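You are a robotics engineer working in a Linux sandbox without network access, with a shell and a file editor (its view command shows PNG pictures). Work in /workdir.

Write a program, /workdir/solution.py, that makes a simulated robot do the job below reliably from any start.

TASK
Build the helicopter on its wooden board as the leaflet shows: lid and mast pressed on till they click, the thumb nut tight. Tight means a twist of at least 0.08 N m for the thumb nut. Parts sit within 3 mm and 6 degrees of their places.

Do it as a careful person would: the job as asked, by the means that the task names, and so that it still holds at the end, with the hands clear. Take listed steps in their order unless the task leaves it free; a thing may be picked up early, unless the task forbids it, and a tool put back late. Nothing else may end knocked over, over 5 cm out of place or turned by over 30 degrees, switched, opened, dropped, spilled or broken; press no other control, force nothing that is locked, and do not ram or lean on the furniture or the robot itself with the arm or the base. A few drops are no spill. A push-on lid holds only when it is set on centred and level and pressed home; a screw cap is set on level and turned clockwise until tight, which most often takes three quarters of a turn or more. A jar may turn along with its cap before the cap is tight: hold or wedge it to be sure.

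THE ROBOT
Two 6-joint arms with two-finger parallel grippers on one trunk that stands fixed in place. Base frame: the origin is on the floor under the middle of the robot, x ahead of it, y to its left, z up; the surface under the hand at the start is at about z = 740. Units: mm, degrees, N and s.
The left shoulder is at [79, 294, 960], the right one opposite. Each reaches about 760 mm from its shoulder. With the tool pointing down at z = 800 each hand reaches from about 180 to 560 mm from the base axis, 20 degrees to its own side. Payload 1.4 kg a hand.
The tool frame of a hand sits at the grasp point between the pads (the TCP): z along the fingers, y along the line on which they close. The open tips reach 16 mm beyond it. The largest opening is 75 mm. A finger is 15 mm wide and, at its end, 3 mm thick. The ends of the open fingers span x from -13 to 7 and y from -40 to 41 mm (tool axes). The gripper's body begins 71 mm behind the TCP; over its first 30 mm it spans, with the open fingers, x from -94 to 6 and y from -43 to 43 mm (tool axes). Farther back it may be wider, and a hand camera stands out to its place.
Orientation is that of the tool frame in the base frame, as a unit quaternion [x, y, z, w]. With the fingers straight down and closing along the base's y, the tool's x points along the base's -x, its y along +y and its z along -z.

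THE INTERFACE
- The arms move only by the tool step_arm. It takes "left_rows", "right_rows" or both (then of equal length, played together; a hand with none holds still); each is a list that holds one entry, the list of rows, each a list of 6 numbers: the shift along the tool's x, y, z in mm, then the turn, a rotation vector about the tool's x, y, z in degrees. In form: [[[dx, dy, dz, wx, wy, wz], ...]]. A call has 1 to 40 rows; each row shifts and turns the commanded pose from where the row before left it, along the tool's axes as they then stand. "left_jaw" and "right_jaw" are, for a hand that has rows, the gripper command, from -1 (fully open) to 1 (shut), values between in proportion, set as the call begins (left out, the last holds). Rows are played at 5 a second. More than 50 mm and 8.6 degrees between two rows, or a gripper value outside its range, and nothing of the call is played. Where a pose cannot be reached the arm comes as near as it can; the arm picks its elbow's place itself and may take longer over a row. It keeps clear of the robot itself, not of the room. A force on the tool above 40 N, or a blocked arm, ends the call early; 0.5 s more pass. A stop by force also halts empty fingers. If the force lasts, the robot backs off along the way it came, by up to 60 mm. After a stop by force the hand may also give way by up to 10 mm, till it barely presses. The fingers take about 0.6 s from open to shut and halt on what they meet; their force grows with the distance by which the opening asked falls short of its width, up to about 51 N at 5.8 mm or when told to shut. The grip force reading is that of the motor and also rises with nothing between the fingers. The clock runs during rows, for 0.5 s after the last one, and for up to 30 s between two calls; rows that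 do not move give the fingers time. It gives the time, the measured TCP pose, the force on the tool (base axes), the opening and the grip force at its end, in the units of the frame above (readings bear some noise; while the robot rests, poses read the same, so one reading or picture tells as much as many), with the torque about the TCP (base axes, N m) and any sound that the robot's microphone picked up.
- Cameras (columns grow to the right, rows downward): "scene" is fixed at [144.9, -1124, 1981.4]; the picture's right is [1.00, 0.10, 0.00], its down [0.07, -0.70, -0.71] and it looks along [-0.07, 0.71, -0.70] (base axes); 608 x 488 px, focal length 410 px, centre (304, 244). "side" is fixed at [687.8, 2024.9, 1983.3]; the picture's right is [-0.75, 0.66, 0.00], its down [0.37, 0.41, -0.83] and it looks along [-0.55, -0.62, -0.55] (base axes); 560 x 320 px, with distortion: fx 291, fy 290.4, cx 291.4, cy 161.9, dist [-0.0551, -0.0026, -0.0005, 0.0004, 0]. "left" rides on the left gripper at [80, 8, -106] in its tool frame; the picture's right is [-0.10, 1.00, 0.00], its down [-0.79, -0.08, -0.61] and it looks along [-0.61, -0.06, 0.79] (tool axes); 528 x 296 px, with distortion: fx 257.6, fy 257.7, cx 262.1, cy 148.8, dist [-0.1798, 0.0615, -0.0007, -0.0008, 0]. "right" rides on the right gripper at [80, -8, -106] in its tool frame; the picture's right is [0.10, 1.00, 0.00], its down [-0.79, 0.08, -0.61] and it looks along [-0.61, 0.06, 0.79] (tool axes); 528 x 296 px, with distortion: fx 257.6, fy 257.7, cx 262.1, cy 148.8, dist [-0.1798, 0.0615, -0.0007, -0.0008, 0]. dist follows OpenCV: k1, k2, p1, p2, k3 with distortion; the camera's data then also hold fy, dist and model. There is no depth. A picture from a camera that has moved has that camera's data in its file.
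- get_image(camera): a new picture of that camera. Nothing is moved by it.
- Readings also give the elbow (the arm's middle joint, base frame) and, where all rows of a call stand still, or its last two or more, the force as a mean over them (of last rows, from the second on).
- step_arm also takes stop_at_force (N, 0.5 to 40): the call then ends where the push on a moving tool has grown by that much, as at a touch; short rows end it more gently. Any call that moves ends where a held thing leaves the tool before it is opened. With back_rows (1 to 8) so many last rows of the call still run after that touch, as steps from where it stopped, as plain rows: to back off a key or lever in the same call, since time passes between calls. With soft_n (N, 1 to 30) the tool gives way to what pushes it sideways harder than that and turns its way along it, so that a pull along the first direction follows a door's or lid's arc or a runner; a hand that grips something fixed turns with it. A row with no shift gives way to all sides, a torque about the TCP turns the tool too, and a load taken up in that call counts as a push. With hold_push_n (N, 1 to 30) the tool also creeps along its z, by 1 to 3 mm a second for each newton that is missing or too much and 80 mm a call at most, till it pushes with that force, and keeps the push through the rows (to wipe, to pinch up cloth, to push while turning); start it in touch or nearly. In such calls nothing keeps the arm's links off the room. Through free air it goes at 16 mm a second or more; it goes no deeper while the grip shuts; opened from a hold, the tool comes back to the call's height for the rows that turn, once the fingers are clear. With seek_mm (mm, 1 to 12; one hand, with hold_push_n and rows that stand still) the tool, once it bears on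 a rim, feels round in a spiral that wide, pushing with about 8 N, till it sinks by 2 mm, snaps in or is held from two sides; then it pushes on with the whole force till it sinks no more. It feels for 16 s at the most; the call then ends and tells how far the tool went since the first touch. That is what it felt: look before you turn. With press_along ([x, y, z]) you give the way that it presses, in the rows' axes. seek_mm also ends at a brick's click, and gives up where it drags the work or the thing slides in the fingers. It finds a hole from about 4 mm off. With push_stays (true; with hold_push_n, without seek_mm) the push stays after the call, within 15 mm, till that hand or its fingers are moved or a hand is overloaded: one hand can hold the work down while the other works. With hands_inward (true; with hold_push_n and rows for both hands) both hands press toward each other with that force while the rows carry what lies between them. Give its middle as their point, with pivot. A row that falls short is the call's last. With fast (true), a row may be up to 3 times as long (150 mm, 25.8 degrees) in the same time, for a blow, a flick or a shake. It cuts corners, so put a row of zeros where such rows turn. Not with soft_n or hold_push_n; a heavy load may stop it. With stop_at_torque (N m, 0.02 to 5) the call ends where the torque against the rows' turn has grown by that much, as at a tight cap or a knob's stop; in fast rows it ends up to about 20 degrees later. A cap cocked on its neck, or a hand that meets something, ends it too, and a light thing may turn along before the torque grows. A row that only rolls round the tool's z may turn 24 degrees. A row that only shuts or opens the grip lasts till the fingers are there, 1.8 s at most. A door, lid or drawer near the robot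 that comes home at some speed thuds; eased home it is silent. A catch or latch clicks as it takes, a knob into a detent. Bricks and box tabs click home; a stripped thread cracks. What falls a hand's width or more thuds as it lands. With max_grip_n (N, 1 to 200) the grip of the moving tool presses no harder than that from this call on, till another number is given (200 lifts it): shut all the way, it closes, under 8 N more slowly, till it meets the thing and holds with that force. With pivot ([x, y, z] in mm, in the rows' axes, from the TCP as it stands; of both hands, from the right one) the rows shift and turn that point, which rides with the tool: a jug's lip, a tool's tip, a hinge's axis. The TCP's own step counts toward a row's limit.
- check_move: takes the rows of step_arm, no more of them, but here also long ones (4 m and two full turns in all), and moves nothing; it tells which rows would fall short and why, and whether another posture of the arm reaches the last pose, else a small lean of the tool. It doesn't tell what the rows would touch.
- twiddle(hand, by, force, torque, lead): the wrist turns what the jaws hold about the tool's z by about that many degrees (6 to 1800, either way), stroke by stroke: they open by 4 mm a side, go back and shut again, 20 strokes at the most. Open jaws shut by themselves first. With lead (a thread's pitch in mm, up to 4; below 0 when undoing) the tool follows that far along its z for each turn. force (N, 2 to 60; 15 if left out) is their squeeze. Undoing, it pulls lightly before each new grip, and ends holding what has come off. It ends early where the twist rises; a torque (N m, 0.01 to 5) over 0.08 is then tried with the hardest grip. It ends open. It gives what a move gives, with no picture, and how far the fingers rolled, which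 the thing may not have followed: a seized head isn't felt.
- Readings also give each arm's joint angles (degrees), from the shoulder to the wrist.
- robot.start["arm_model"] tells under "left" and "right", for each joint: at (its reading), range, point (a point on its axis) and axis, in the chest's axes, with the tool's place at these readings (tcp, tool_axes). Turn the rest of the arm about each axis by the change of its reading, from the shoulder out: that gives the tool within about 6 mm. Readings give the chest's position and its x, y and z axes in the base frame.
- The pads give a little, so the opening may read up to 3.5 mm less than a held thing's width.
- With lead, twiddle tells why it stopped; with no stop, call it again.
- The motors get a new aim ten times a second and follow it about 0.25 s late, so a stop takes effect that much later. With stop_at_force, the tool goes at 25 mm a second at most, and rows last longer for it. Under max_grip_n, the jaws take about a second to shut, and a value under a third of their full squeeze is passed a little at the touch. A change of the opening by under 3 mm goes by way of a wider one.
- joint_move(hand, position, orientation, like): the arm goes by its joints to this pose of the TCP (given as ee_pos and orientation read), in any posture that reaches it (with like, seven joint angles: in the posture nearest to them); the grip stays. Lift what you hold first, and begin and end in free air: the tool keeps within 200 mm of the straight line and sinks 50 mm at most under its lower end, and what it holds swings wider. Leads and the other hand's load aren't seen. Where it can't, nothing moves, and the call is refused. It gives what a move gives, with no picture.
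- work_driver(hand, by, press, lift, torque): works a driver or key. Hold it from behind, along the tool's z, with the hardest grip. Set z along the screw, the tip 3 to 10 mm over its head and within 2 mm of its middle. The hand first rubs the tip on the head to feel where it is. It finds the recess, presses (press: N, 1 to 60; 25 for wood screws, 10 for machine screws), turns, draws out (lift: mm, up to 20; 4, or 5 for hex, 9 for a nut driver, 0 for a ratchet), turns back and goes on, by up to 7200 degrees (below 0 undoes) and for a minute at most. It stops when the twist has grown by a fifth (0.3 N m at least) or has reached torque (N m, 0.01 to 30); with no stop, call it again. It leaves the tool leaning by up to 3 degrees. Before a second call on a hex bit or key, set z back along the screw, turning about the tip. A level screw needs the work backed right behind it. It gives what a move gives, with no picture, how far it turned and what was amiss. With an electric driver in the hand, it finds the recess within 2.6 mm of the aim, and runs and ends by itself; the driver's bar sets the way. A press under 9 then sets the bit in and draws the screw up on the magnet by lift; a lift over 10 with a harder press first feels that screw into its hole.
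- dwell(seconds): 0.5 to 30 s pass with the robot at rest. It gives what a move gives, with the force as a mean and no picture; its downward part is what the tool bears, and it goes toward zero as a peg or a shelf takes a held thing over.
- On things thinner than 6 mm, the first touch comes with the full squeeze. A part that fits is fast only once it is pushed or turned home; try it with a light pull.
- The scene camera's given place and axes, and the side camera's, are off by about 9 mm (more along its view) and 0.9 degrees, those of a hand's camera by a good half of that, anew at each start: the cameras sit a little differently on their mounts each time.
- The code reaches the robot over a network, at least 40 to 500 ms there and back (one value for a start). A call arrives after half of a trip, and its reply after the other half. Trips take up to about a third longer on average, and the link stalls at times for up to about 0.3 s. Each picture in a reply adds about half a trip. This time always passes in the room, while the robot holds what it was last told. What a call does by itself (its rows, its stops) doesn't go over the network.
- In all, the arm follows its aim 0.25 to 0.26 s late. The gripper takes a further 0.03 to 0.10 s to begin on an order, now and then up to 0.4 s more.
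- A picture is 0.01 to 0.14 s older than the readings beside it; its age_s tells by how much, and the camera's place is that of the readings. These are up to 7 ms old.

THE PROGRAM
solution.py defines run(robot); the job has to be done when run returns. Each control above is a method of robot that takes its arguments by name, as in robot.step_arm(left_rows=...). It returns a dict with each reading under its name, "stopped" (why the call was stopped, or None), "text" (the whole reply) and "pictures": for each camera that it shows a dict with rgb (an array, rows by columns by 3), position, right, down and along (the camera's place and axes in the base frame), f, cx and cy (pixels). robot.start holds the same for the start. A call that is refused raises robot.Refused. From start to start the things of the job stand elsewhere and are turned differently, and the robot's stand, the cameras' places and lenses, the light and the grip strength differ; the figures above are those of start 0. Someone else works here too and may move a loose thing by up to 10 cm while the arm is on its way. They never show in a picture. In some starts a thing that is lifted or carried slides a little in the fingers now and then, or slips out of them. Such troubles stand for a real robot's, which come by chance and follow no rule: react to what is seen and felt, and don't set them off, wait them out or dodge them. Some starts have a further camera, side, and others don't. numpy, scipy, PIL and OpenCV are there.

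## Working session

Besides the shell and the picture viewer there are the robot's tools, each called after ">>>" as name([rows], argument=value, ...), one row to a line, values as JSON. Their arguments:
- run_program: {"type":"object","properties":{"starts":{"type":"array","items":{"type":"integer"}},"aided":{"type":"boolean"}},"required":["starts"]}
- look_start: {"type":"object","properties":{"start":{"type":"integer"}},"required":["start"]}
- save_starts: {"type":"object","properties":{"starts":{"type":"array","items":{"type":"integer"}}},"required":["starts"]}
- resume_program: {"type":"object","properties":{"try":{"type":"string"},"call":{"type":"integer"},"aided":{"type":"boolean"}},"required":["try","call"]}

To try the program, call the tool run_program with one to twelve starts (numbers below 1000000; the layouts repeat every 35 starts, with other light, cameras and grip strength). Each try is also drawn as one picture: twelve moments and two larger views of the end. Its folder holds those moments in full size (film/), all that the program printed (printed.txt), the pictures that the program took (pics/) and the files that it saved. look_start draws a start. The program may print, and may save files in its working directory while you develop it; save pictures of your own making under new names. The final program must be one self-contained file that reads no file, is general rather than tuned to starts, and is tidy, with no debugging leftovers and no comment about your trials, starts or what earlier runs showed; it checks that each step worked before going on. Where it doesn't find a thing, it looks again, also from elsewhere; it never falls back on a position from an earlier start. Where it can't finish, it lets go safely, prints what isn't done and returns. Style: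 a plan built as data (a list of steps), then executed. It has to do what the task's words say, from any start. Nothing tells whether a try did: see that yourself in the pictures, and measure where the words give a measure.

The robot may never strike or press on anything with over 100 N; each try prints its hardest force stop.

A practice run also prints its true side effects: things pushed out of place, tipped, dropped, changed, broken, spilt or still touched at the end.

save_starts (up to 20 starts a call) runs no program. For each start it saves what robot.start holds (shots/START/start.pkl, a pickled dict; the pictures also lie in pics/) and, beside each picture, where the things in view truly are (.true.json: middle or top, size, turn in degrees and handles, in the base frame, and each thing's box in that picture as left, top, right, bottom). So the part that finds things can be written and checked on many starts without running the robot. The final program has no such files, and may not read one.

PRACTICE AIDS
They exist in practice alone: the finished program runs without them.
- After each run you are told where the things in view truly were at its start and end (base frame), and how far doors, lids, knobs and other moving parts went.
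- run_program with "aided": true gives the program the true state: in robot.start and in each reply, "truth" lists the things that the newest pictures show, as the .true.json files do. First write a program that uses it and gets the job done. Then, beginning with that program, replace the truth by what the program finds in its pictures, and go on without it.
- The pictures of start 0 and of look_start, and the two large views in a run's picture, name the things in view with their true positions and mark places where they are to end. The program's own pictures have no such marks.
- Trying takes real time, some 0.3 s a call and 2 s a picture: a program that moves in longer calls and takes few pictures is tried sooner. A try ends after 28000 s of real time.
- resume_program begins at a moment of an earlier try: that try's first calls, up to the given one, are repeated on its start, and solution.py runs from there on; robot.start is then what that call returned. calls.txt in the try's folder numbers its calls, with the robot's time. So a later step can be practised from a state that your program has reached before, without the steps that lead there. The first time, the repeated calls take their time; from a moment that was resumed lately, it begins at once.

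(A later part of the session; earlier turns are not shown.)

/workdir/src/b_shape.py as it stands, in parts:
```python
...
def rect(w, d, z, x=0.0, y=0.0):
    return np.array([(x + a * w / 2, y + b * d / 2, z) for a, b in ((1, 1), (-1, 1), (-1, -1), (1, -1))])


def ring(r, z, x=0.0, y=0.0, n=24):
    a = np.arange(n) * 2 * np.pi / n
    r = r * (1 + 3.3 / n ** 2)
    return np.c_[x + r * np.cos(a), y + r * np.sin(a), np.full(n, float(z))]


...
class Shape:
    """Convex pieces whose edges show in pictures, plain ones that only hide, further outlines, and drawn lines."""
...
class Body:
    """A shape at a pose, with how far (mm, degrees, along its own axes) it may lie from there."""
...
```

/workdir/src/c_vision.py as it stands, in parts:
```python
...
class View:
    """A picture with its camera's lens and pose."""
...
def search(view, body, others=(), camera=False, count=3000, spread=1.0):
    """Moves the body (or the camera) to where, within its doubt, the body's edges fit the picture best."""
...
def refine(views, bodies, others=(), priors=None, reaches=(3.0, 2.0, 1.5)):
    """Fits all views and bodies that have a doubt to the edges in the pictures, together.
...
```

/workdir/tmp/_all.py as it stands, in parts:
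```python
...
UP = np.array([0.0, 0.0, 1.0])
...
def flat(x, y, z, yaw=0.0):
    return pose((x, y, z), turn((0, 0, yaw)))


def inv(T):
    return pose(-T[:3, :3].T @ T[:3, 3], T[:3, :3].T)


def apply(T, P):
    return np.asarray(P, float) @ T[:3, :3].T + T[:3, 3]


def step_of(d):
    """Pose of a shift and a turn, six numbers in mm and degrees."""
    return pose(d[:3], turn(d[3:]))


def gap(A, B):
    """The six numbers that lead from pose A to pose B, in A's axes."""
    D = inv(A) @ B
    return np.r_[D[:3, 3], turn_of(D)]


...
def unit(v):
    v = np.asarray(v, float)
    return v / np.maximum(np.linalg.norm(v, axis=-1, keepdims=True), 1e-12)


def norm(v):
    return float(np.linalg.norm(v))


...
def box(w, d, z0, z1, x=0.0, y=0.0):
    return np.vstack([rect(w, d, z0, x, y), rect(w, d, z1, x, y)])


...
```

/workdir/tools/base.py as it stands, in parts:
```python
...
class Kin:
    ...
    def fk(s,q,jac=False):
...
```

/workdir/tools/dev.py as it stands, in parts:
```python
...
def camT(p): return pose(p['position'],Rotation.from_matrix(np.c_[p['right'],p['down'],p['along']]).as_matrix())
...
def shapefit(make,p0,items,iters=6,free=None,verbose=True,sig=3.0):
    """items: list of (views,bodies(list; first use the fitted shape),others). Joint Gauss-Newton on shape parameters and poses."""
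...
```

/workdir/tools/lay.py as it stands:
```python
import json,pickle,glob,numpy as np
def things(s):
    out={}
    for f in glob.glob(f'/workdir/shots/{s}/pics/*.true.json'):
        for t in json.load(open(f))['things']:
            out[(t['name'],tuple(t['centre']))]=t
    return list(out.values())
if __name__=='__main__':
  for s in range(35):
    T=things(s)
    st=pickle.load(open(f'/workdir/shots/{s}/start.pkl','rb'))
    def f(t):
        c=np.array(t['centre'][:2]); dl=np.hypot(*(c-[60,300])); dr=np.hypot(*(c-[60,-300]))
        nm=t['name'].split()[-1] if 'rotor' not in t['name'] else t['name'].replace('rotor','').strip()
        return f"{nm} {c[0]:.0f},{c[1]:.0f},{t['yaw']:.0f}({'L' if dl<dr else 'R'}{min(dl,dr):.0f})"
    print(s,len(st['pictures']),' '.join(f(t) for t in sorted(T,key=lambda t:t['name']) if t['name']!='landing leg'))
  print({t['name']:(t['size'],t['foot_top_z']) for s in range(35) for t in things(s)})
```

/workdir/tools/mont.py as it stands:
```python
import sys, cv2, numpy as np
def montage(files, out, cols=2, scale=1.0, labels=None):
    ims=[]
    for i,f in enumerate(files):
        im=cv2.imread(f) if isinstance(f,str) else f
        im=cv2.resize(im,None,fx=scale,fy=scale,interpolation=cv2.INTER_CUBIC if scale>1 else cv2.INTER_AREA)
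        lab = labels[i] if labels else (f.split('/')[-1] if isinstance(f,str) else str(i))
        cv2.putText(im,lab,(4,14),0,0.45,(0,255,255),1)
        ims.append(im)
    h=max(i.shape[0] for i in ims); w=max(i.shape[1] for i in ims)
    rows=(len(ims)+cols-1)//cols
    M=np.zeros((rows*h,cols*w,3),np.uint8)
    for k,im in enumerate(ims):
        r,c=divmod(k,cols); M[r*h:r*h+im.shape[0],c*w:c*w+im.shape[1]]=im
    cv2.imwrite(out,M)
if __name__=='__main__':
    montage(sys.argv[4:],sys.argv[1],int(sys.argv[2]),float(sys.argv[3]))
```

```bash
cd /workdir && cat > tmp/k.py <<'E'
import sys; sys.path.insert(0,'tools')
from dev import *
def board(t=22,w=55,d=65,pw=48,pd=58,h=50,W=220,fl=44,b0=5,c=79.5,r=12):
    a,b=(w+pw)/4,(d+pd)/4
    walls=[box((w-pw)/2,d,fl,h,x=s*a) for s in (1,-1)]+[box(w,(d-pd)/2,fl,h,y=s*b) for s in (1,-1)]
    S=Shape([box(W,W,b0,t),box(w,d,t,h-0.3)][:1],plain=walls+[box(w,d,t,fl)],outlines=[(rect(pw,pd,h),UP),(rect(w,d,h),UP),(rect(w,d,t),UP),(rect(pw,pd,fl),UP)]+[(np.array([p,p+(0,0,h-t)]),unit(np.sign(p)*(1,1,0))) for p in rect(w,d,t)],drawn=[(ring(r,t,x,y),UP) for x,y,_ in rect(2*c,2*c,0)])
    return S
S=board(); out={}; ims=[]; items=[]
for s in (3,5,9,29):
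    D=pickle.load(open(f'runs/006_start{s}/log.pkl','rb'))
    for h in ('left','right'):
        Ls=[l for l in D['log'] if l['name']=='board' and l['h']==h]
        V=[]
        b=Body(S,flat(*D['B'][:2],740)); b.fit=True
        for l in Ls:
            p=l['p']['pictures'][h]; v=View(p,camT(p),[5,5,5,2.5,2.5,2.5]); v.home=v.T.copy(); v.l=l
            search(v,b,camera=True,count=10000); refine([v],[b],priors=[(v,v.home)]); V.append(v)
        G=np.array([gap(v.home,v.T) for v in V]); m=np.median(G,0)
        for v in V:
            T,mt=v.T.copy(),v.match
            v.T=v.home@step_of(m); v.sigma=np.array([5,5,5,1.2,1.2,1.2]); search(v,b,camera=True,count=6000); refine([v],[b],priors=[(v,v.home@step_of(m))])
            if v.match<mt-0.01: v.T=T
            v.sigma=np.array([10,10,10,5,5,5.]); refine([v],[b],reaches=(2,1.5))
        print(s,h,m,np.array([v.match for v in V]))
        out[s,h]=[dict(home=v.home,T=v.T,info=v.info,match=v.match,r=v.l['r']) for v in V]
        items+=[([v],[b],[]) for v in V[:16:2]]
        for v in V: v.maps={}
pickle.dump(out,open('tmp/cal.pkl','wb'))
p=shapefit(board,dict(t=22,w=55,d=65,pw=48,pd=58,h=50,W=220,fl=44,b0=5,c=79.5,r=12),[i for i in items if i[0][0].match>0.45],free=['t','w','d','pw','pd','fl','b0','c','r'],iters=5)
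E
time python3 tmp/k.py
```

```text
3 left [12.   -0.25 -4.63  0.41 -1.19  4.51] [0.68 0.65 0.62 0.66 0.72 0.72 0.77 0.66 0.72 0.71 0.74 0.65 0.61 0.68 0.72 0.7 ]
3 right [ 12.43  -2.34 -11.02  -2.8   -2.54   0.81] [0.62 0.57 0.6  0.61 0.65 0.64 0.72 0.69 0.62 0.64 0.74 0.69 0.63 0.63 0.61 0.58 0.61 0.61 0.63 0.68 0.77 0.74 0.71 0.65]
5 left [-0.96 -0.06 -4.27 -0.03  0.04  0.65] [0.58 0.55 0.61 0.53 0.54 0.56 0.51 0.61 0.63 0.55 0.61 0.64 0.59 0.5  0.5  0.58]
5 right [ 3.38  0.52  1.74  0.81 -2.67  3.79] [0.62 0.63 0.65 0.64 0.63 0.72 0.67 0.65 0.66 0.62 0.61 0.63 0.6  0.65 0.68 0.64 0.61 0.62 0.64 0.67 0.75 0.73 0.69 0.66]
9 left [-2.2   3.29  1.69  2.38  1.47  1.56] [0.68 0.65 0.6  0.62 0.68 0.65 0.67 0.58 0.66 0.7  0.67 0.74 0.73 0.73 0.75 0.69]
9 right [ 1.86  3.25 -0.35  0.68 -0.29 -0.37] [0.62 0.56 0.58 0.57 0.61 0.65 0.68 0.55 0.65 0.69 0.59 0.65 0.62 0.65 0.59 0.65 0.62 0.64 0.65 0.68 0.75 0.73 0.7  0.67]
29 left [ 1.22  4.04 -5.7   0.56  1.81 -1.97] [0.64 0.59 0.64 0.63 0.67 0.66 0.67 0.7  0.69 0.71 0.61 0.56 0.6  0.56 0.59 0.67]
29 right [ -4.75  -2.82 -13.03   2.32   0.57   1.64] [0.65 0.63 0.7  0.62 0.62 0.65 0.7  0.68 0.66 0.74 0.7  0.64 0.61 0.63 0.64 0.62 0.66 0.64 0.65 0.68 0.72 0.69 0.69 0.68]
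t=21.58(0.05) w=55.80(0.06) d=65.73(0.07) pw=47.40(0.08) pd=57.69(0.09) fl=44.07(0.07) b0=5.18(0.08) c=78.75(0.03) r=12.01(0.02)
real	1m25.090s
user	1m20.421s
sys	0m4.801s
```

```bash
cd /workdir && cat > tmp/k.py <<'E'
import sys; sys.path.insert(0,'tools')
from dev import *
from base import Kin
out=pickle.load(open('tmp/cal.pkl','rb'))
IDX=[0,1,3,4,5,6]
def feats(K,d,h):
    q=np.array(d['r'][h+'_joint angles'])[IDX]
    T,J,P=K.fk(q,True); A=J[3:].T
    C=d['home']; R=C[:3,:3]
    Jc=np.vstack([R.T@np.radians(np.cross(A,C[:3,3]-P)).T,R.T@A.T])  # per degree
    # gravity torques
    ms=[((P[1]+P[2])/2,1.2,1),((P[2]+P[3])/2,1.0,2),(P[4],0.4,3),(P[5],0.4,4),(apply(T,[-43,0,-90]),0.7,5)]
    tau=np.array([sum(np.cross(c-P[i],[0,0,-9.81*m])@A[i]/1000 for c,m,l in ms if l>=i) for i in range(6)])
    return q,Jc,tau,A,P
def design(K,d,h,model):
    q,Jc,tau,A,P=feats(K,d,h)
    cols=[np.eye(6)]; sig=[[4,4,4,.5,.5,.5]]
    cols.append(Jc); sig.append([1,1,1,3,3,3])
    R=d['home'][:3,:3]
    if 'c' in model: cols.append(Jc[:,1:5]*tau[1:5]); sig.append([.3,.3,2,2])
    if 'b' in model: cols.append(Jc[:,3:5]*np.tanh(tau[3:5]/0.1)); sig.append([1,1])
    if 's' in model:
        cols.append(Jc*np.radians(q-[20,30,90,40,90,0])); sig.append([1]*6)
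    if 'q' in model:
        cols.append(Jc*np.radians(q-[20,30,90,40,90,0])**2); sig.append([1]*6)
    if 'h' in model:
        for k in (1,2):
            cols.append(Jc*np.sin(k*np.radians(q))); sig.append([1]*6);cols.append(Jc*np.cos(k*np.radians(q))); sig.append([1]*6)
    if 'w' in model:
        cols.append(np.vstack([R.T,np.zeros((3,3))])); sig.append([3,3,3])
        cols.append(np.vstack([R.T@np.radians(np.cross(np.eye(3),d['home'][:3,3]-P[0])).T,R.T])[:,:2]); sig.append([.5,.5])
    if 'g' in model:
        for i in range(1,6):
            u=unit(np.cross(A[i],P[i]-P[i-1]+[0.1,0.2,0.3])) ; w=np.cross(A[i],u)
            for a in (u,w):
                cols.append(np.r_[R.T@np.radians(np.cross(a,d['home'][:3,3]-P[i])),R.T@a][:,None]); sig.append([.5])
                cols.append(np.r_[R.T@a,0,0,0][:,None]); sig.append([1.5])
    return np.hstack(cols),np.concatenate(sig)
for model in ['','c','cb','cs','cw','csw','cswq','cwh','cwg']:
    RES=[]
    for (s,h),Ds in out.items():
        st=pickle.load(open(f'shots/{s}/start.pkl','rb')); K=Kin(st,h)
        X=[design(K,d,h,model) for d in Ds]; sig=X[0][1]
        Y=[gap(d['home'],d['T']) for d in Ds]
        W=[np.linalg.inv(np.linalg.inv(d['info'])*4+np.diag([.5,.5,.5,.1,.1,.1])**2) for d in Ds]
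        def sol(ix): return np.linalg.solve(sum(X[i][0].T@W[i]@X[i][0] for i in ix)+np.diag(1/sig**2),sum(X[i][0].T@W[i]@Y[i] for i in ix))
        th=sol(range(len(Ds)))
        res=np.array([Y[i]-X[i][0]@sol([j for j in range(len(Ds)) if j!=i]) for i in range(16)])
        RES.append(res)
        if model in ('','cs'): print(s,h,th, res.std(0))
    print(model,np.sqrt((np.vstack(RES)**2).mean(0)))
print(np.sqrt(np.diag(np.linalg.inv(Ds[3]['info']))))
E
time python3 tmp/k.py
```

```text
3 left [-0.16 -0.4  -2.38 -0.19  0.49  0.53 -0.89  2.12 -3.13  4.04 -0.35 -5.44] [3.15 2.88 1.16 0.39 0.38 0.24]
3 right [  4.58  -1.45 -13.38  -0.33  -0.32  -0.26   0.85  -1.91   3.01  -4.09   0.76   2.89] [3.58 4.3  2.24 0.53 0.49 0.47]
5 left [-1.06  0.48 -4.78 -0.19 -0.11 -0.02  0.14  0.31 -0.33  0.29  0.69 -0.27] [3.33 2.15 0.79 0.2  0.49 0.32]
5 right [-0.61  0.36  3.77 -0.6  -0.49 -0.18 -1.03  0.86 -0.98  1.84 -0.79  3.52] [1.96 1.91 1.44 0.3  0.3  0.19]
9 left [-4.53  5.95  2.7   0.    0.22  0.33  0.24  0.94 -0.48  1.3   2.57 -0.37] [3.28 1.86 0.95 0.24 0.43 0.34]
9 right [ 3.32  4.27  0.68 -0.31 -0.09 -0.18 -0.21  0.52 -0.24  0.86  0.38 -0.22] [2.5  2.36 1.36 0.41 0.38 0.22]
29 left [ 5.69  4.19 -3.65  0.22  0.51  0.04 -0.38 -0.02  0.    0.68 -0.2   1.79] [1.86 1.66 0.94 0.26 0.32 0.25]
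29 right [ 1.08 -0.1  -8.6   0.29 -0.04 -0.11 -1.57  0.86 -1.01  2.71 -1.9  -0.49] [1.79 1.66 0.89 0.24 0.31 0.25]
 [2.84 2.58 1.3  0.36 0.4  0.3 ]
c [2.64 2.53 1.32 0.38 0.4  0.26]
cb [2.63 2.52 1.35 0.38 0.4  0.26]
3 left [-0.17 -2.51 -1.95 -0.21  0.55  0.54 -0.79  2.73 -2.21  3.85 -0.35 -5.39 -0.04 -0.3   1.43  0.67 -0.3   0.96  0.71  0.23  0.44 -0.16] [2.85 2.97 1.42 0.53 0.48 0.19]
3 right [ 3.68 -2.58 -7.66  0.04 -0.37 -0.3   0.49 -1.78  1.42 -4.42  0.53  2.9  -0.19  0.56 -0.04  0.25  1.32  2.71 -0.38  0.08 -0.34  0.18] [2.85 3.63 1.36 0.55 0.4  0.4 ]
5 left [-1.1  -1.45 -2.33 -0.22 -0.13 -0.03  0.04 -0.38 -0.48  0.84  0.76 -0.24  0.06 -0.05  0.41 -0.15  0.31  0.34  0.34 -0.17 -0.12 -0.07] [3.24 2.11 0.98 0.21 0.48 0.32]
5 right [-0.52 -0.88  4.49 -0.68 -0.48 -0.17 -1.03  0.48 -0.5   2.09 -0.76  3.51  0.04 -0.15  0.32  0.36 -0.02 -0.59 -0.16 -0.26  0.35 -0.  ] [1.96 1.97 1.51 0.35 0.3  0.19]
9 left [-4.74  4.18  2.11 -0.22  0.21  0.35  0.5   0.77 -0.53  1.63  2.56 -0.4   0.08 -0.17  0.4   1.04 -0.44 -0.09  0.86  0.75  0.36 -0.16] [2.8  1.93 0.79 0.21 0.43 0.26]
9 right [ 3.55  3.23  1.77 -0.37 -0.11 -0.22 -0.26  0.16 -0.47  0.82  0.3  -0.28  0.04 -0.06  0.62 -0.28 -0.26 -0.18  0.55  0.62  0.06 -0.07] [2.69 2.64 0.97 0.41 0.36 0.22]
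29 left [ 5.75  2.07 -1.9   0.12  0.47  0.01 -0.36 -0.44 -0.78  0.98 -0.13  1.81  0.04  0.04  0.72  0.04  0.03  0.41  0.38  0.2  -0.15 -0.04] [1.75 1.64 1.2  0.26 0.33 0.22]
29 right [ 1.23 -1.7  -8.65  0.13 -0.04 -0.12 -1.43  0.47 -0.62  2.66 -1.94 -0.52  0.08 -0.21  0.97  0.61 -0.56 -0.19  0.56  0.42 -0.44 -0.1 ] [1.6  1.49 0.87 0.26 0.31 0.23]
cs [2.57 2.47 1.18 0.38 0.4  0.26]
cw [2.42 1.8  0.97 0.28 0.36 0.21]
csw [2.41 1.76 0.97 0.29 0.36 0.21]
cswq [2.43 1.73 0.96 0.29 0.37 0.21]
cwh [2.41 1.72 0.97 0.29 0.37 0.22]
cwg [2.39 1.8  0.96 0.28 0.36 0.21]
[0.66 0.51 0.21 0.1  0.12 0.08]
real	0m1.631s
user	0m1.754s
sys	0m0.076s
```

```bash
cd /workdir && python3 - <<'E'
s=open('tmp/k.py').read()
s=s[:s.index("for model in [")]
open('tmp/kc.py','w').write(s)
E
cat > tmp/k.py <<'E'
exec(open('tmp/kc.py').read())
model='cw'
for (s,h),Ds in out.items():
    st=pickle.load(open(f'shots/{s}/start.pkl','rb')); K=Kin(st,h)
    X=[design(K,d,h,model) for d in Ds]; sig=X[0][1]
    Y=[gap(d['home'],d['T']) for d in Ds]
    W=[np.linalg.inv(np.linalg.inv(d['info'])*4+np.diag([.5,.5,.5,.1,.1,.1])**2) for d in Ds]
    def sol(ix): return np.linalg.solve(sum(X[i][0].T@W[i]@X[i][0] for i in ix)+np.diag(1/sig**2),sum(X[i][0].T@W[i]@Y[i] for i in ix))
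    th=sol(range(len(Ds)))
    print(s,h,th)
    if h=='right' and s in (3,29):
      qp=None
      for i,d in enumerate(Ds):
        res=Y[i]-X[i][0]@th; q,Jc,tau,A,P=feats(K,d,h)
        B=np.array(pickle.load(open(f'runs/006_start{s}/log.pkl','rb'))['B']) if i==0 else B
        R=d['T'][:3,:3]; at=R@res[:3]+np.cross(R@np.radians(res[3:]),B-d['T'][:3,3])
        print(i,'at board',at,'rot',R@res[3:],'joints',np.linalg.solve(Jc,res),'dq',None if qp is None else (q-qp).round()); qp=q
E
time python3 tmp/k.py
```

```text
3 left [-0.5  -2.88 -3.23 -0.37  0.46  0.48 -0.39  0.8   0.12  3.08 -0.72 -4.76  0.06 -0.31  1.09  0.16  8.82 -0.2   2.35  0.47 -0.58]
3 right [  1.67  -2.2   -9.12   0.03  -0.18  -0.13   0.04  -0.79   0.34  -3.43   0.24   2.38   0.05  -0.03   0.25   0.62 -14.85  -0.71   1.5   -0.41  -0.36]
0 at board [ 0.45 -0.97 -0.02] rot [ 0.01 -0.31 -0.22] joints [-0.06 -0.86  1.49 -0.93  0.12  0.15] dq None
1 at board [ 0.1  -0.61 -0.13] rot [-0.04 -0.07 -0.09] joints [-0.05 -0.21  0.34 -0.21  0.06  0.04] dq [-13.  -6.  15. -13. -24.  23.]
2 at board [ 0.37 -0.12  0.77] rot [-0.44  1.42  0.19] joints [-0.43  3.5  -6.37  4.16 -0.54 -0.54] dq [30. -1. -9. 12. 40.  8.]
3 at board [ 0.65 -0.04  0.9 ] rot [-0.01 -0.21 -0.16] joints [ 0.02 -0.33  0.32 -0.3   0.11  0.18] dq [-26. -11.  33. -38. -45.   1.]
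4 at board [0.51 0.52 0.41] rot [0.1  0.16 0.1 ] joints [-0.03  0.52 -0.8   0.47 -0.13 -0.11] dq [ -4.   1. -15.  26.  10.   7.]
5 at board [ 0.22  0.54 -0.32] rot [0.11 0.01 0.08] joints [-0.04  0.13 -0.02 -0.08 -0.12 -0.11] dq [ 6. -7. 11.  2.  2. 11.]
6 at board [-0.69  1.65 -0.62] rot [-0.08 -0.05  0.06] joints [ 0.29  0.12 -0.05 -0.08  0.1   0.22] dq [ 26.  14. -16.   4.  18.  13.]
7 at board [-1.3   0.15  0.15] rot [-0.28  0.37  0.12] joints [ 0.1   0.65 -1.22  1.02 -0.   -0.02] dq [-2. -2. -2. -2. 15. 17.]
8 at board [-0.2  -0.47 -0.51] rot [ 0.14  0.05 -0.01] joints [-0.14 -0.21  0.47 -0.32 -0.15 -0.12] dq [-3.  4. -4.  7.  3.  0.]
9 at board [-0.33  1.41 -0.72] rot [ 0.22 -0.12  0.22] joints [-0.01 -0.04  0.42 -0.47 -0.2  -0.21] dq [-13. -26.  41. -21. -41.  10.]
10 at board [0.72 0.38 0.3 ] rot [0.3  0.05 0.06] joints [-0.29  0.05 -0.03 -0.1  -0.37 -0.25] dq [  6.   9. -28.  11.  27.   5.]
11 at board [ 0.98 -0.61 -0.68] rot [ 0.18 -0.22 -0.06] joints [-0.19 -0.21  0.63 -0.67 -0.11 -0.1 ] dq [  2. -12.  31. -27. -20.  12.]
12 at board [ 0.81 -0.43 -0.46] rot [0.27 0.18 0.16] joints [-0.69 -0.03  0.1  -0.28 -0.68 -0.61] dq [ 11. -16.  16.  -4.  37.   7.]
13 at board [-0.18 -0.2   0.28] rot [0.18 0.04 0.27] joints [-0.22 -0.08  0.09 -0.01 -0.28 -0.43] dq [-11.  32. -35.  19. -24.  30.]
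14 at board [0.86 0.14 0.25] rot [-1.17 -0.37 -0.24] joints [ 0.98  0.65 -1.26  0.49  1.39  1.01] dq [  2.   9. -26.  18. -15.  17.]
15 at board [-0.62  0.17 -0.45] rot [ 0.15 -0.07  0.22] joints [ 0.   -0.44  0.85 -0.55 -0.13 -0.19] dq [ 10.   6.   4. -14.  15.   4.]
16 at board [ 0.65 -0.32 -0.09] rot [-0.07 -0.31 -0.6 ] joints [ 0.19 -0.12  0.32 -0.4   0.51  0.64] dq [ -4. -11.  23. -17.   8. -56.]
17 at board [-0.8   1.12 -0.61] rot [-0.2  -0.12 -0.26] joints [ 0.39  0.06  0.06 -0.09  0.46  0.51] dq [-1. -0. -1. -0. -0. -0.]
18 at board [-0.52  0.63 -0.16] rot [-0.19 -0.1  -0.18] joints [ 0.29  0.02  0.02 -0.01  0.38  0.33] dq [-1. -0. -1. -1. -1. -1.]
19 at board [-1.25  0.29  0.24] rot [-0.2   0.07  0.08] joints [ 0.2   0.01 -0.15  0.3   0.16  0.05] dq [-1. -1. -1. -1. -1. -1.]
20 at board [-2.46 -0.53  1.45] rot [-0.17  0.1   0.1 ] joints [ 0.15 -0.32  0.04  0.45  0.1  -0.  ] dq [-2. -2. -2. -2. -2. -2.]
21 at board [-0.53 -1.57  1.69] rot [ 0.06 -0.01 -0.08] joints [-0.16 -0.4   0.21  0.15 -0.07 -0.05] dq [1. 0. 1. 0. 0. 1.]
22 at board [ 0.01 -1.4   1.17] rot [0.06 0.09 0.03] joints [-0.24 -0.14 -0.09  0.28 -0.21 -0.19] dq [1. 1. 0. 1. 1. 1.]
23 at board [ 0.31 -0.91  0.16] rot [-0.13 -0.03 -0.31] joints [ 0.02  0.02 -0.08  0.11  0.26  0.23] dq [1. 0. 1. 1. 1. 1.]
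5 left [-0.95 -0.44 -5.04 -0.29 -0.16 -0.07 -0.07 -0.09  0.18 -0.26  0.27 -0.27  0.01  0.04  0.09  0.25  0.61 -2.03  3.93  0.67 -0.29]
5 right [ 0.24 -0.93  4.94 -0.63 -0.51 -0.25 -0.47  0.56 -0.19  1.89 -1.    4.11  0.01 -0.1   0.49  0.51  4.74 -3.92 -0.6  -0.08 -0.43]
9 left [-4.22  2.1   2.74 -0.42  0.05  0.21  0.47  0.38  0.39  1.02  1.94  0.1   0.02  0.01  0.33  0.8   6.25 -2.42  3.53  0.45 -0.88]
9 right [ 3.72  3.99  0.42 -0.34 -0.07 -0.22  0.03  0.24 -0.14  1.73  0.06  0.08 -0.01 -0.1   0.46 -0.29  3.21 -1.45 -4.65 -0.17 -0.43]
29 left [ 6.09  2.28 -2.7   0.11  0.34 -0.08 -0.38 -0.16 -0.15  0.81 -0.47  1.96  0.04 -0.02  0.61  0.6   1.22 -0.24  0.08  0.32 -0.59]
29 right [ 1.38 -2.47 -8.03  0.09  0.02 -0.08 -1.16  0.79  0.22  2.34 -2.21  0.03  0.02 -0.07  0.67  1.89  6.84 -1.1   0.1   0.09 -1.01]
0 at board [ 0.26  0.28 -0.13] rot [ 0.12 -0.01 -0.22] joints [-0.02 -0.17  0.41 -0.36 -0.04  0.23] dq None
1 at board [ 0.43 -0.25 -0.03] rot [ 0.27 -0.03 -0.01] joints [-0.24 -0.11  0.35 -0.42 -0.28 -0.16] dq [  7. -26.  46. -19.  18.   8.]
2 at board [ 0.14 -0.51 -0.12] rot [0.   0.22 0.12] joints [-0.19  0.29 -0.57  0.44 -0.17 -0.29] dq [  6.  23. -45.  34.  -0.   8.]
3 at board [ 1.06  0.08 -0.39] rot [-0.28  0.27  0.22] joints [-0.07  0.79 -1.47  1.07 -0.01 -0.29] dq [ -4.  -2.  14. -25.  -3.   7.]
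4 at board [ 0.22  0.38 -0.73] rot [ 0.02 -0.53 -0.24] joints [ 0.23 -0.94  1.87 -1.44  0.32  0.38] dq [-11.  -2.  -6.   9.  -1.   2.]
5 at board [-1.56  0.17 -0.67] rot [-0.02  0.18 -0.02] joints [ 0.06 -0.06  0.19  0.02 -0.    0.09] dq [-10.  -5.  14.  -2. -18.   7.]
6 at board [0.28 1.89 0.47] rot [ 0.35 -0.08  0.09] joints [-0.04 -0.11  0.32 -0.42 -0.31 -0.04] dq [ 10.   4. -18.   5.  12.  30.]
7 at board [-0.13  1.64 -0.06] rot [ 0.36 -0.12  0.16] joints [-0.05 -0.14  0.5  -0.68 -0.26 -0.14] dq [ 14. -18.  39. -22.  10.  13.]
8 at board [ 0.56  0.97 -1.11] rot [ 0.09 -0.2   0.12] joints [ 0.03  0.05  0.43 -0.69  0.02 -0.1 ] dq [-2. -7.  4.  1. -6. 10.]
9 at board [ 1.94 -1.76 -0.11] rot [-0.03 -0.48 -0.22] joints [-0.04 -0.38  0.88 -0.87  0.36  0.04] dq [  1.  20. -26.   4.  -1.   1.]
10 at board [1.55 1.65 0.44] rot [ 0.32 -0.44  0.07] joints [ 0.03 -0.58  1.17 -1.14 -0.04 -0.04] dq [ -4.  16. -32.  25.   5.   4.]
11 at board [-0.45 -0.43 -0.22] rot [-0.58  0.04  0.01] joints [ 0.31  0.73 -1.35  0.99  0.5   0.19] dq [ 6. -5.  4. -0. -8. 25.]
12 at board [ 0.45  0.53 -0.16] rot [0.27 0.01 0.11] joints [-0.18  0.11  0.03 -0.16 -0.3  -0.26] dq [-13. -13.  35. -17. -14.   1.]
13 at board [-1.3   0.39  0.86] rot [-0.08  0.28  0.1 ] joints [ 0.02  0.09 -0.61  0.79 -0.13 -0.03] dq [ 12. -22.  20. -10.  16.  35.]
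14 at board [ 1.2  -0.86 -0.08] rot [-0.02 -0.25 -0.09] joints [-0.05 -0.23  0.52 -0.47  0.17 -0.03] dq [  1.  43. -55.  13.   1.  27.]
15 at board [-1.37  0.41 -0.04] rot [-0.15  0.12  0.02] joints [ 0.16  0.22 -0.43  0.43  0.04  0.15] dq [ 14. -16.  16.   6.  15.  16.]
16 at board [ 0.59 -1.81  0.18] rot [-0.05 -0.1  -0.19] joints [-0.13 -0.29  0.5  -0.27  0.1   0.03] dq [ -16.   17.  -14.   -5.  -10. -102.]
17 at board [-0.92  0.57 -0.54] rot [-0.13  0.02 -0.07] joints [ 0.18  0.07 -0.03  0.06  0.18  0.21] dq [-1. -1. -0. -1. -0. -0.]
18 at board [-1.24  0.59 -0.06] rot [-0.22  0.08  0.09] joints [ 0.2   0.18 -0.38  0.4   0.17  0.06] dq [-1. -1. -0. -1. -1. -1.]
19 at board [-2.44  0.43 -1.21] rot [-0.21  0.28  0.11] joints [ 0.19  0.19 -0.19  0.35  0.05  0.07] dq [-1. -1. -1. -1. -1. -1.]
20 at board [-1.57  1.11  0.33] rot [0.13 0.2  0.18] joints [ 0.04  0.01 -0.1   0.19 -0.25 -0.02] dq [-1. -2. -2. -1. -1. -2.]
21 at board [ 0.69 -0.95  1.23] rot [ 0.07  0.06 -0.13] joints [-0.17  0.01 -0.29  0.3  -0.1   0.01] dq [0. 0. 1. 1. 0. 0.]
22 at board [ 0.97 -0.62  0.86] rot [-0.03  0.   -0.26] joints [-0.07  0.14 -0.46  0.33  0.09  0.17] dq [ 1.  1. -0.  1.  1.  0.]
23 at board [ 0.73 -0.95  0.7 ] rot [ 0.02  0.05 -0.09] joints [-0.15  0.06 -0.28  0.26 -0.07 -0.03] dq [1. 0. 2. 0. 1. 1.]
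real	0m0.584s
user	0m0.725s
sys	0m0.060s
```

```bash
cd /workdir && cat > tmp/k.py <<'E'
import sys; sys.path.insert(0,'tools')
from dev import *
D=pickle.load(open(f'runs/006_start9/log.pkl','rb'))
ims=[]
for l in D['log']:
    if l['name']=='jaw':
        h=l['h']; print(h,l['r'][h+'_gripper_width'],l['r'][h+'_grasp_force'])
        ims.append((255*(l['p']['pictures'][h]['rgb'][80:,60:480,::-1]/255)**0.5).astype(np.uint8))
montage([ims[i] for i in (4,9,1,6,3,8)],'tmp/m.png',2,2.3)
E
time python3 tmp/k.py
```

```text
left 56.0 0.0
left 38.1 0.0
left 18.9 0.2
left 0.0 39.0
left 74.9 0.1
right 56.0 0.1
right 38.1 0.0
right 18.9 0.1
right 0.0 38.3
right 74.9 0.0
real	0m0.581s
user	0m0.756s
sys	0m0.028s
```

View /workdir/tmp/m.png

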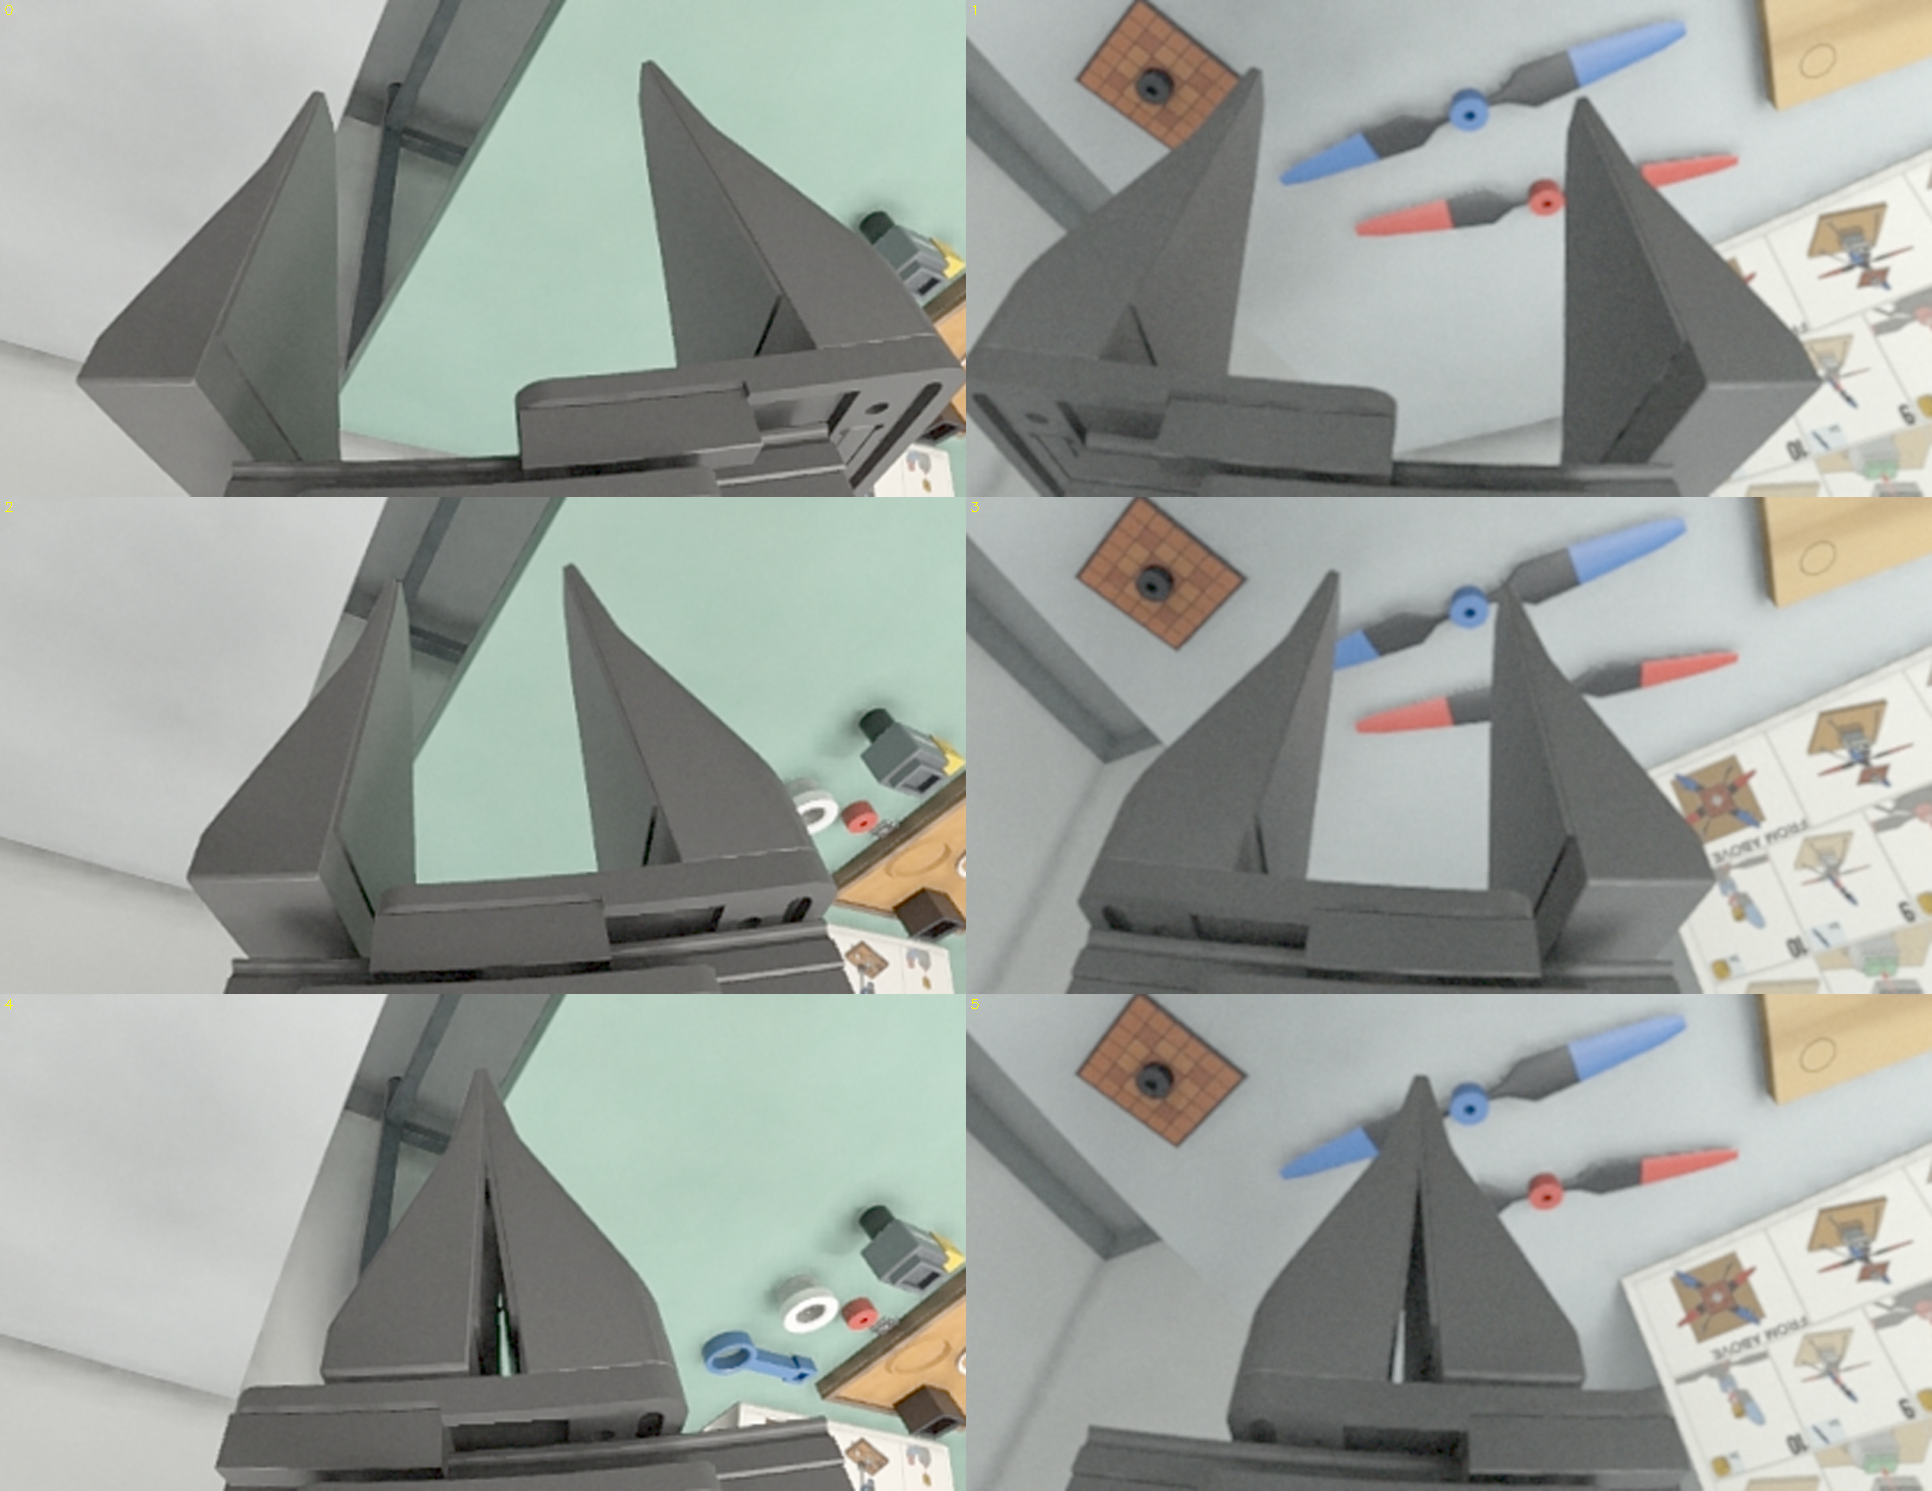

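```bash
cd /workdir && cat > tmp/k.py <<'E'
import sys; sys.path.insert(0,'tools')
from base import *
np.set_printoptions(precision=2,suppress=True,linewidth=200)
import cv2
IDX=[0,1,3,4,5,6]
for s in (3,5,9,29):
    D=pickle.load(open(f'runs/006_start{s}/log.pkl','rb'))
    K=Kin(D['start'],'right')
    E=[];Tau=[]
    for k,x in enumerate(D['steps']):
        r=x['r']; q=np.array(r['right_joint angles'])[IDX]
        T,J,P=K.fk(q,True); J=J.copy(); J[:3]/=1000
        Tau.append(J.T@np.r_[r['right_ft_force'],r['right_moment']]); E.append(q-x['q'])
    E=np.array(E);Tau=np.array(Tau)
    for i in range(6):
        a=np.polyfit(np.radians(E[:,i]),Tau[:,i],1); print(s,i,a,'corr',np.corrcoef(E[:,i],Tau[:,i])[0,1].round(2),'sd',E[:,i].std().round(2),Tau[:,i].std().round(2))
    if s==3: print(np.c_[E,Tau][:24])
for q4 in (2,5,10,15,20,30,40):
    P=K.fk([0,30,q4,0,90,0],True)[2]; print(q4,np.linalg.norm(P[3]-P[1]))
print(K.fk([0,0,90,90,90,0],True)[2],K.fk([0,0,90,90,90,0]))
E
python3 tmp/k.py
```

```text
3 0 [ 2.62 -0.  ] corr 0.02 sd 0.12 0.25
3 1 [49.69 -0.07] corr 0.51 sd 0.27 0.46
3 2 [20.97 -0.12] corr 0.09 sd 0.2 0.79
3 3 [-47.35  -0.21] corr -0.4 sd 0.28 0.58
3 4 [-1.02 -0.  ] corr -0.06 sd 0.29 0.09
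3 5 [ 2.56 -0.01] corr 0.29 sd 0.26 0.04
[[ 0.15  0.52 -0.32  0.3   0.2   0.7  -0.1  -0.07 -0.93 -0.8   0.06 -0.02]
 [-0.    0.07  0.23 -0.25 -0.05  0.25  0.3  -0.39 -0.42 -0.16 -0.07  0.  ]
 [ 0.05 -0.08  0.38 -0.4  -0.2   0.   -0.74  0.37  1.41  1.1   0.28 -0.07]
 [-0.1  -0.03  0.23 -0.45 -0.45 -0.25 -0.13  0.06  0.45  0.37 -0.02  0.01]
 [ 0.15 -0.28  0.48 -0.5   0.   -0.1   0.12 -0.59 -0.5  -0.13 -0.03 -0.04]
 [-0.   -0.03  0.33 -0.45 -0.05 -0.05  0.1  -0.51 -0.56 -0.23 -0.04  0.01]
 [-0.05  0.02  0.08 -0.4  -0.2   0.    0.17  0.06  0.52  0.43 -0.1  -0.02]
 [-0.2  -0.03  0.33 -0.55 -0.45 -0.35 -0.1   0.16  0.66  0.52  0.01 -0.02]
 [ 0.05  0.12  0.28 -0.4  -0.1  -0.1   0.23  0.69  1.74  1.22 -0.13  0.08]
 [ 0.1   0.37  0.13 -0.05  0.15  0.15  0.3   0.38  0.98  0.7  -0.09  0.05]
 [ 0.15  0.32  0.28  0.    0.3   0.4  -0.24  0.29 -0.29 -0.39  0.12 -0.03]
 [ 0.2   0.37 -0.17  0.15  0.45  0.35  0.14  0.22 -1.05 -1.04 -0.07 -0.02]
 [ 0.15  0.42  0.18  0.    0.5   0.2  -0.12  0.48  0.54  0.26  0.06 -0.03]
 [ 0.1   0.67 -0.17  0.15  0.45  0.35  0.01  0.94  1.53  0.97  0.01  0.06]
 [-0.05  0.62 -0.12  0.2   0.3   0.1  -0.09  0.4   0.18 -0.04  0.06  0.  ]
 [ 0.1   0.47  0.13  0.05  0.35  0.15  0.21 -0.01 -0.34 -0.31 -0.06  0.04]
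 [ 0.15  0.52 -0.02  0.2   0.5   0.1  -0.15  0.91  0.79  0.29  0.08  0.04]
 [-0.    0.47  0.03  0.15  0.05  0.15 -0.04  0.43  0.16 -0.06  0.02  0.01]
 [ 0.05  0.42  0.08  0.2   0.1   0.1  -0.21 -0.08 -0.81 -0.67  0.1   0.02]
 [-0.    0.47  0.03  0.15  0.15  0.15 -0.01 -0.64 -1.79 -1.31  0.04  0.05]
 [ 0.05  0.32  0.28  0.1   0.3   0.2  -0.55  0.19 -0.31 -0.39  0.2  -0.02]
 [-0.    0.07  0.43 -0.15  0.35  0.25  0.03  0.08 -0.96 -0.88  0.03 -0.02]
 [-0.05  0.22  0.48 -0.1   0.3   0.1   0.09  0.72  0.54  0.17 -0.04  0.05]
 [-0.    0.27  0.13  0.05  0.25  0.15  0.04 -0.14 -1.16 -0.97 -0.02 -0.05]]
5 0 [33.01  0.06] corr 0.23 sd 0.1 0.23
5 1 [9.8  0.17] corr 0.08 sd 0.21 0.46
5 2 [35.19  0.28] corr 0.18 sd 0.27 0.92
5 3 [-33.33   0.2 ] corr -0.26 sd 0.28 0.62
5 4 [-4.69 -0.01] corr -0.24 sd 0.26 0.09
5 5 [4.99 0.  ] corr 0.39 sd 0.18 0.04
9 0 [12.7  -0.01] corr 0.13 sd 0.11 0.19
9 1 [35.92  0.14] corr 0.36 sd 0.18 0.32
9 2 [46.63  0.05] corr 0.15 sd 0.13 0.7
9 3 [-14.66   0.06] corr -0.16 sd 0.25 0.41
9 4 [-8.86  0.01] corr -0.35 sd 0.23 0.1
9 5 [7.99 0.02] corr 0.61 sd 0.23 0.05
29 0 [33.64  0.07] corr 0.19 sd 0.09 0.29
29 1 [19.09  0.32] corr 0.1 sd 0.21 0.69
29 2 [-7.45  0.48] corr -0.05 sd 0.41 1.16
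29 3 [-23.78   0.35] corr -0.12 sd 0.3 0.99
29 4 [-7.46 -0.01] corr -0.27 sd 0.19 0.09
29 5 [ 4.69 -0.  ] corr 0.46 sd 0.24 0.04
2 513.4101223079077
5 514.6181320476859
10 515.8478317258621
15 516.0960990915096
20 515.3624608121587
30 510.9569316209262
40 502.66482694805904
[[  60.22 -299.98  918.9 ]
 [  80.25 -299.93  959.8 ]
 [  80.23 -300.   1223.76]
 [ 325.16 -299.86 1283.77]
 [ 364.71 -299.92 1209.78]
 [ 325.23 -299.9  1174.46]] [[  -1.     -0.      0.    281.21]
 [  -0.      1.      0.   -299.87]
 [  -0.      0.     -1.   1043.47]
 [   0.      0.      0.      1.  ]]
```

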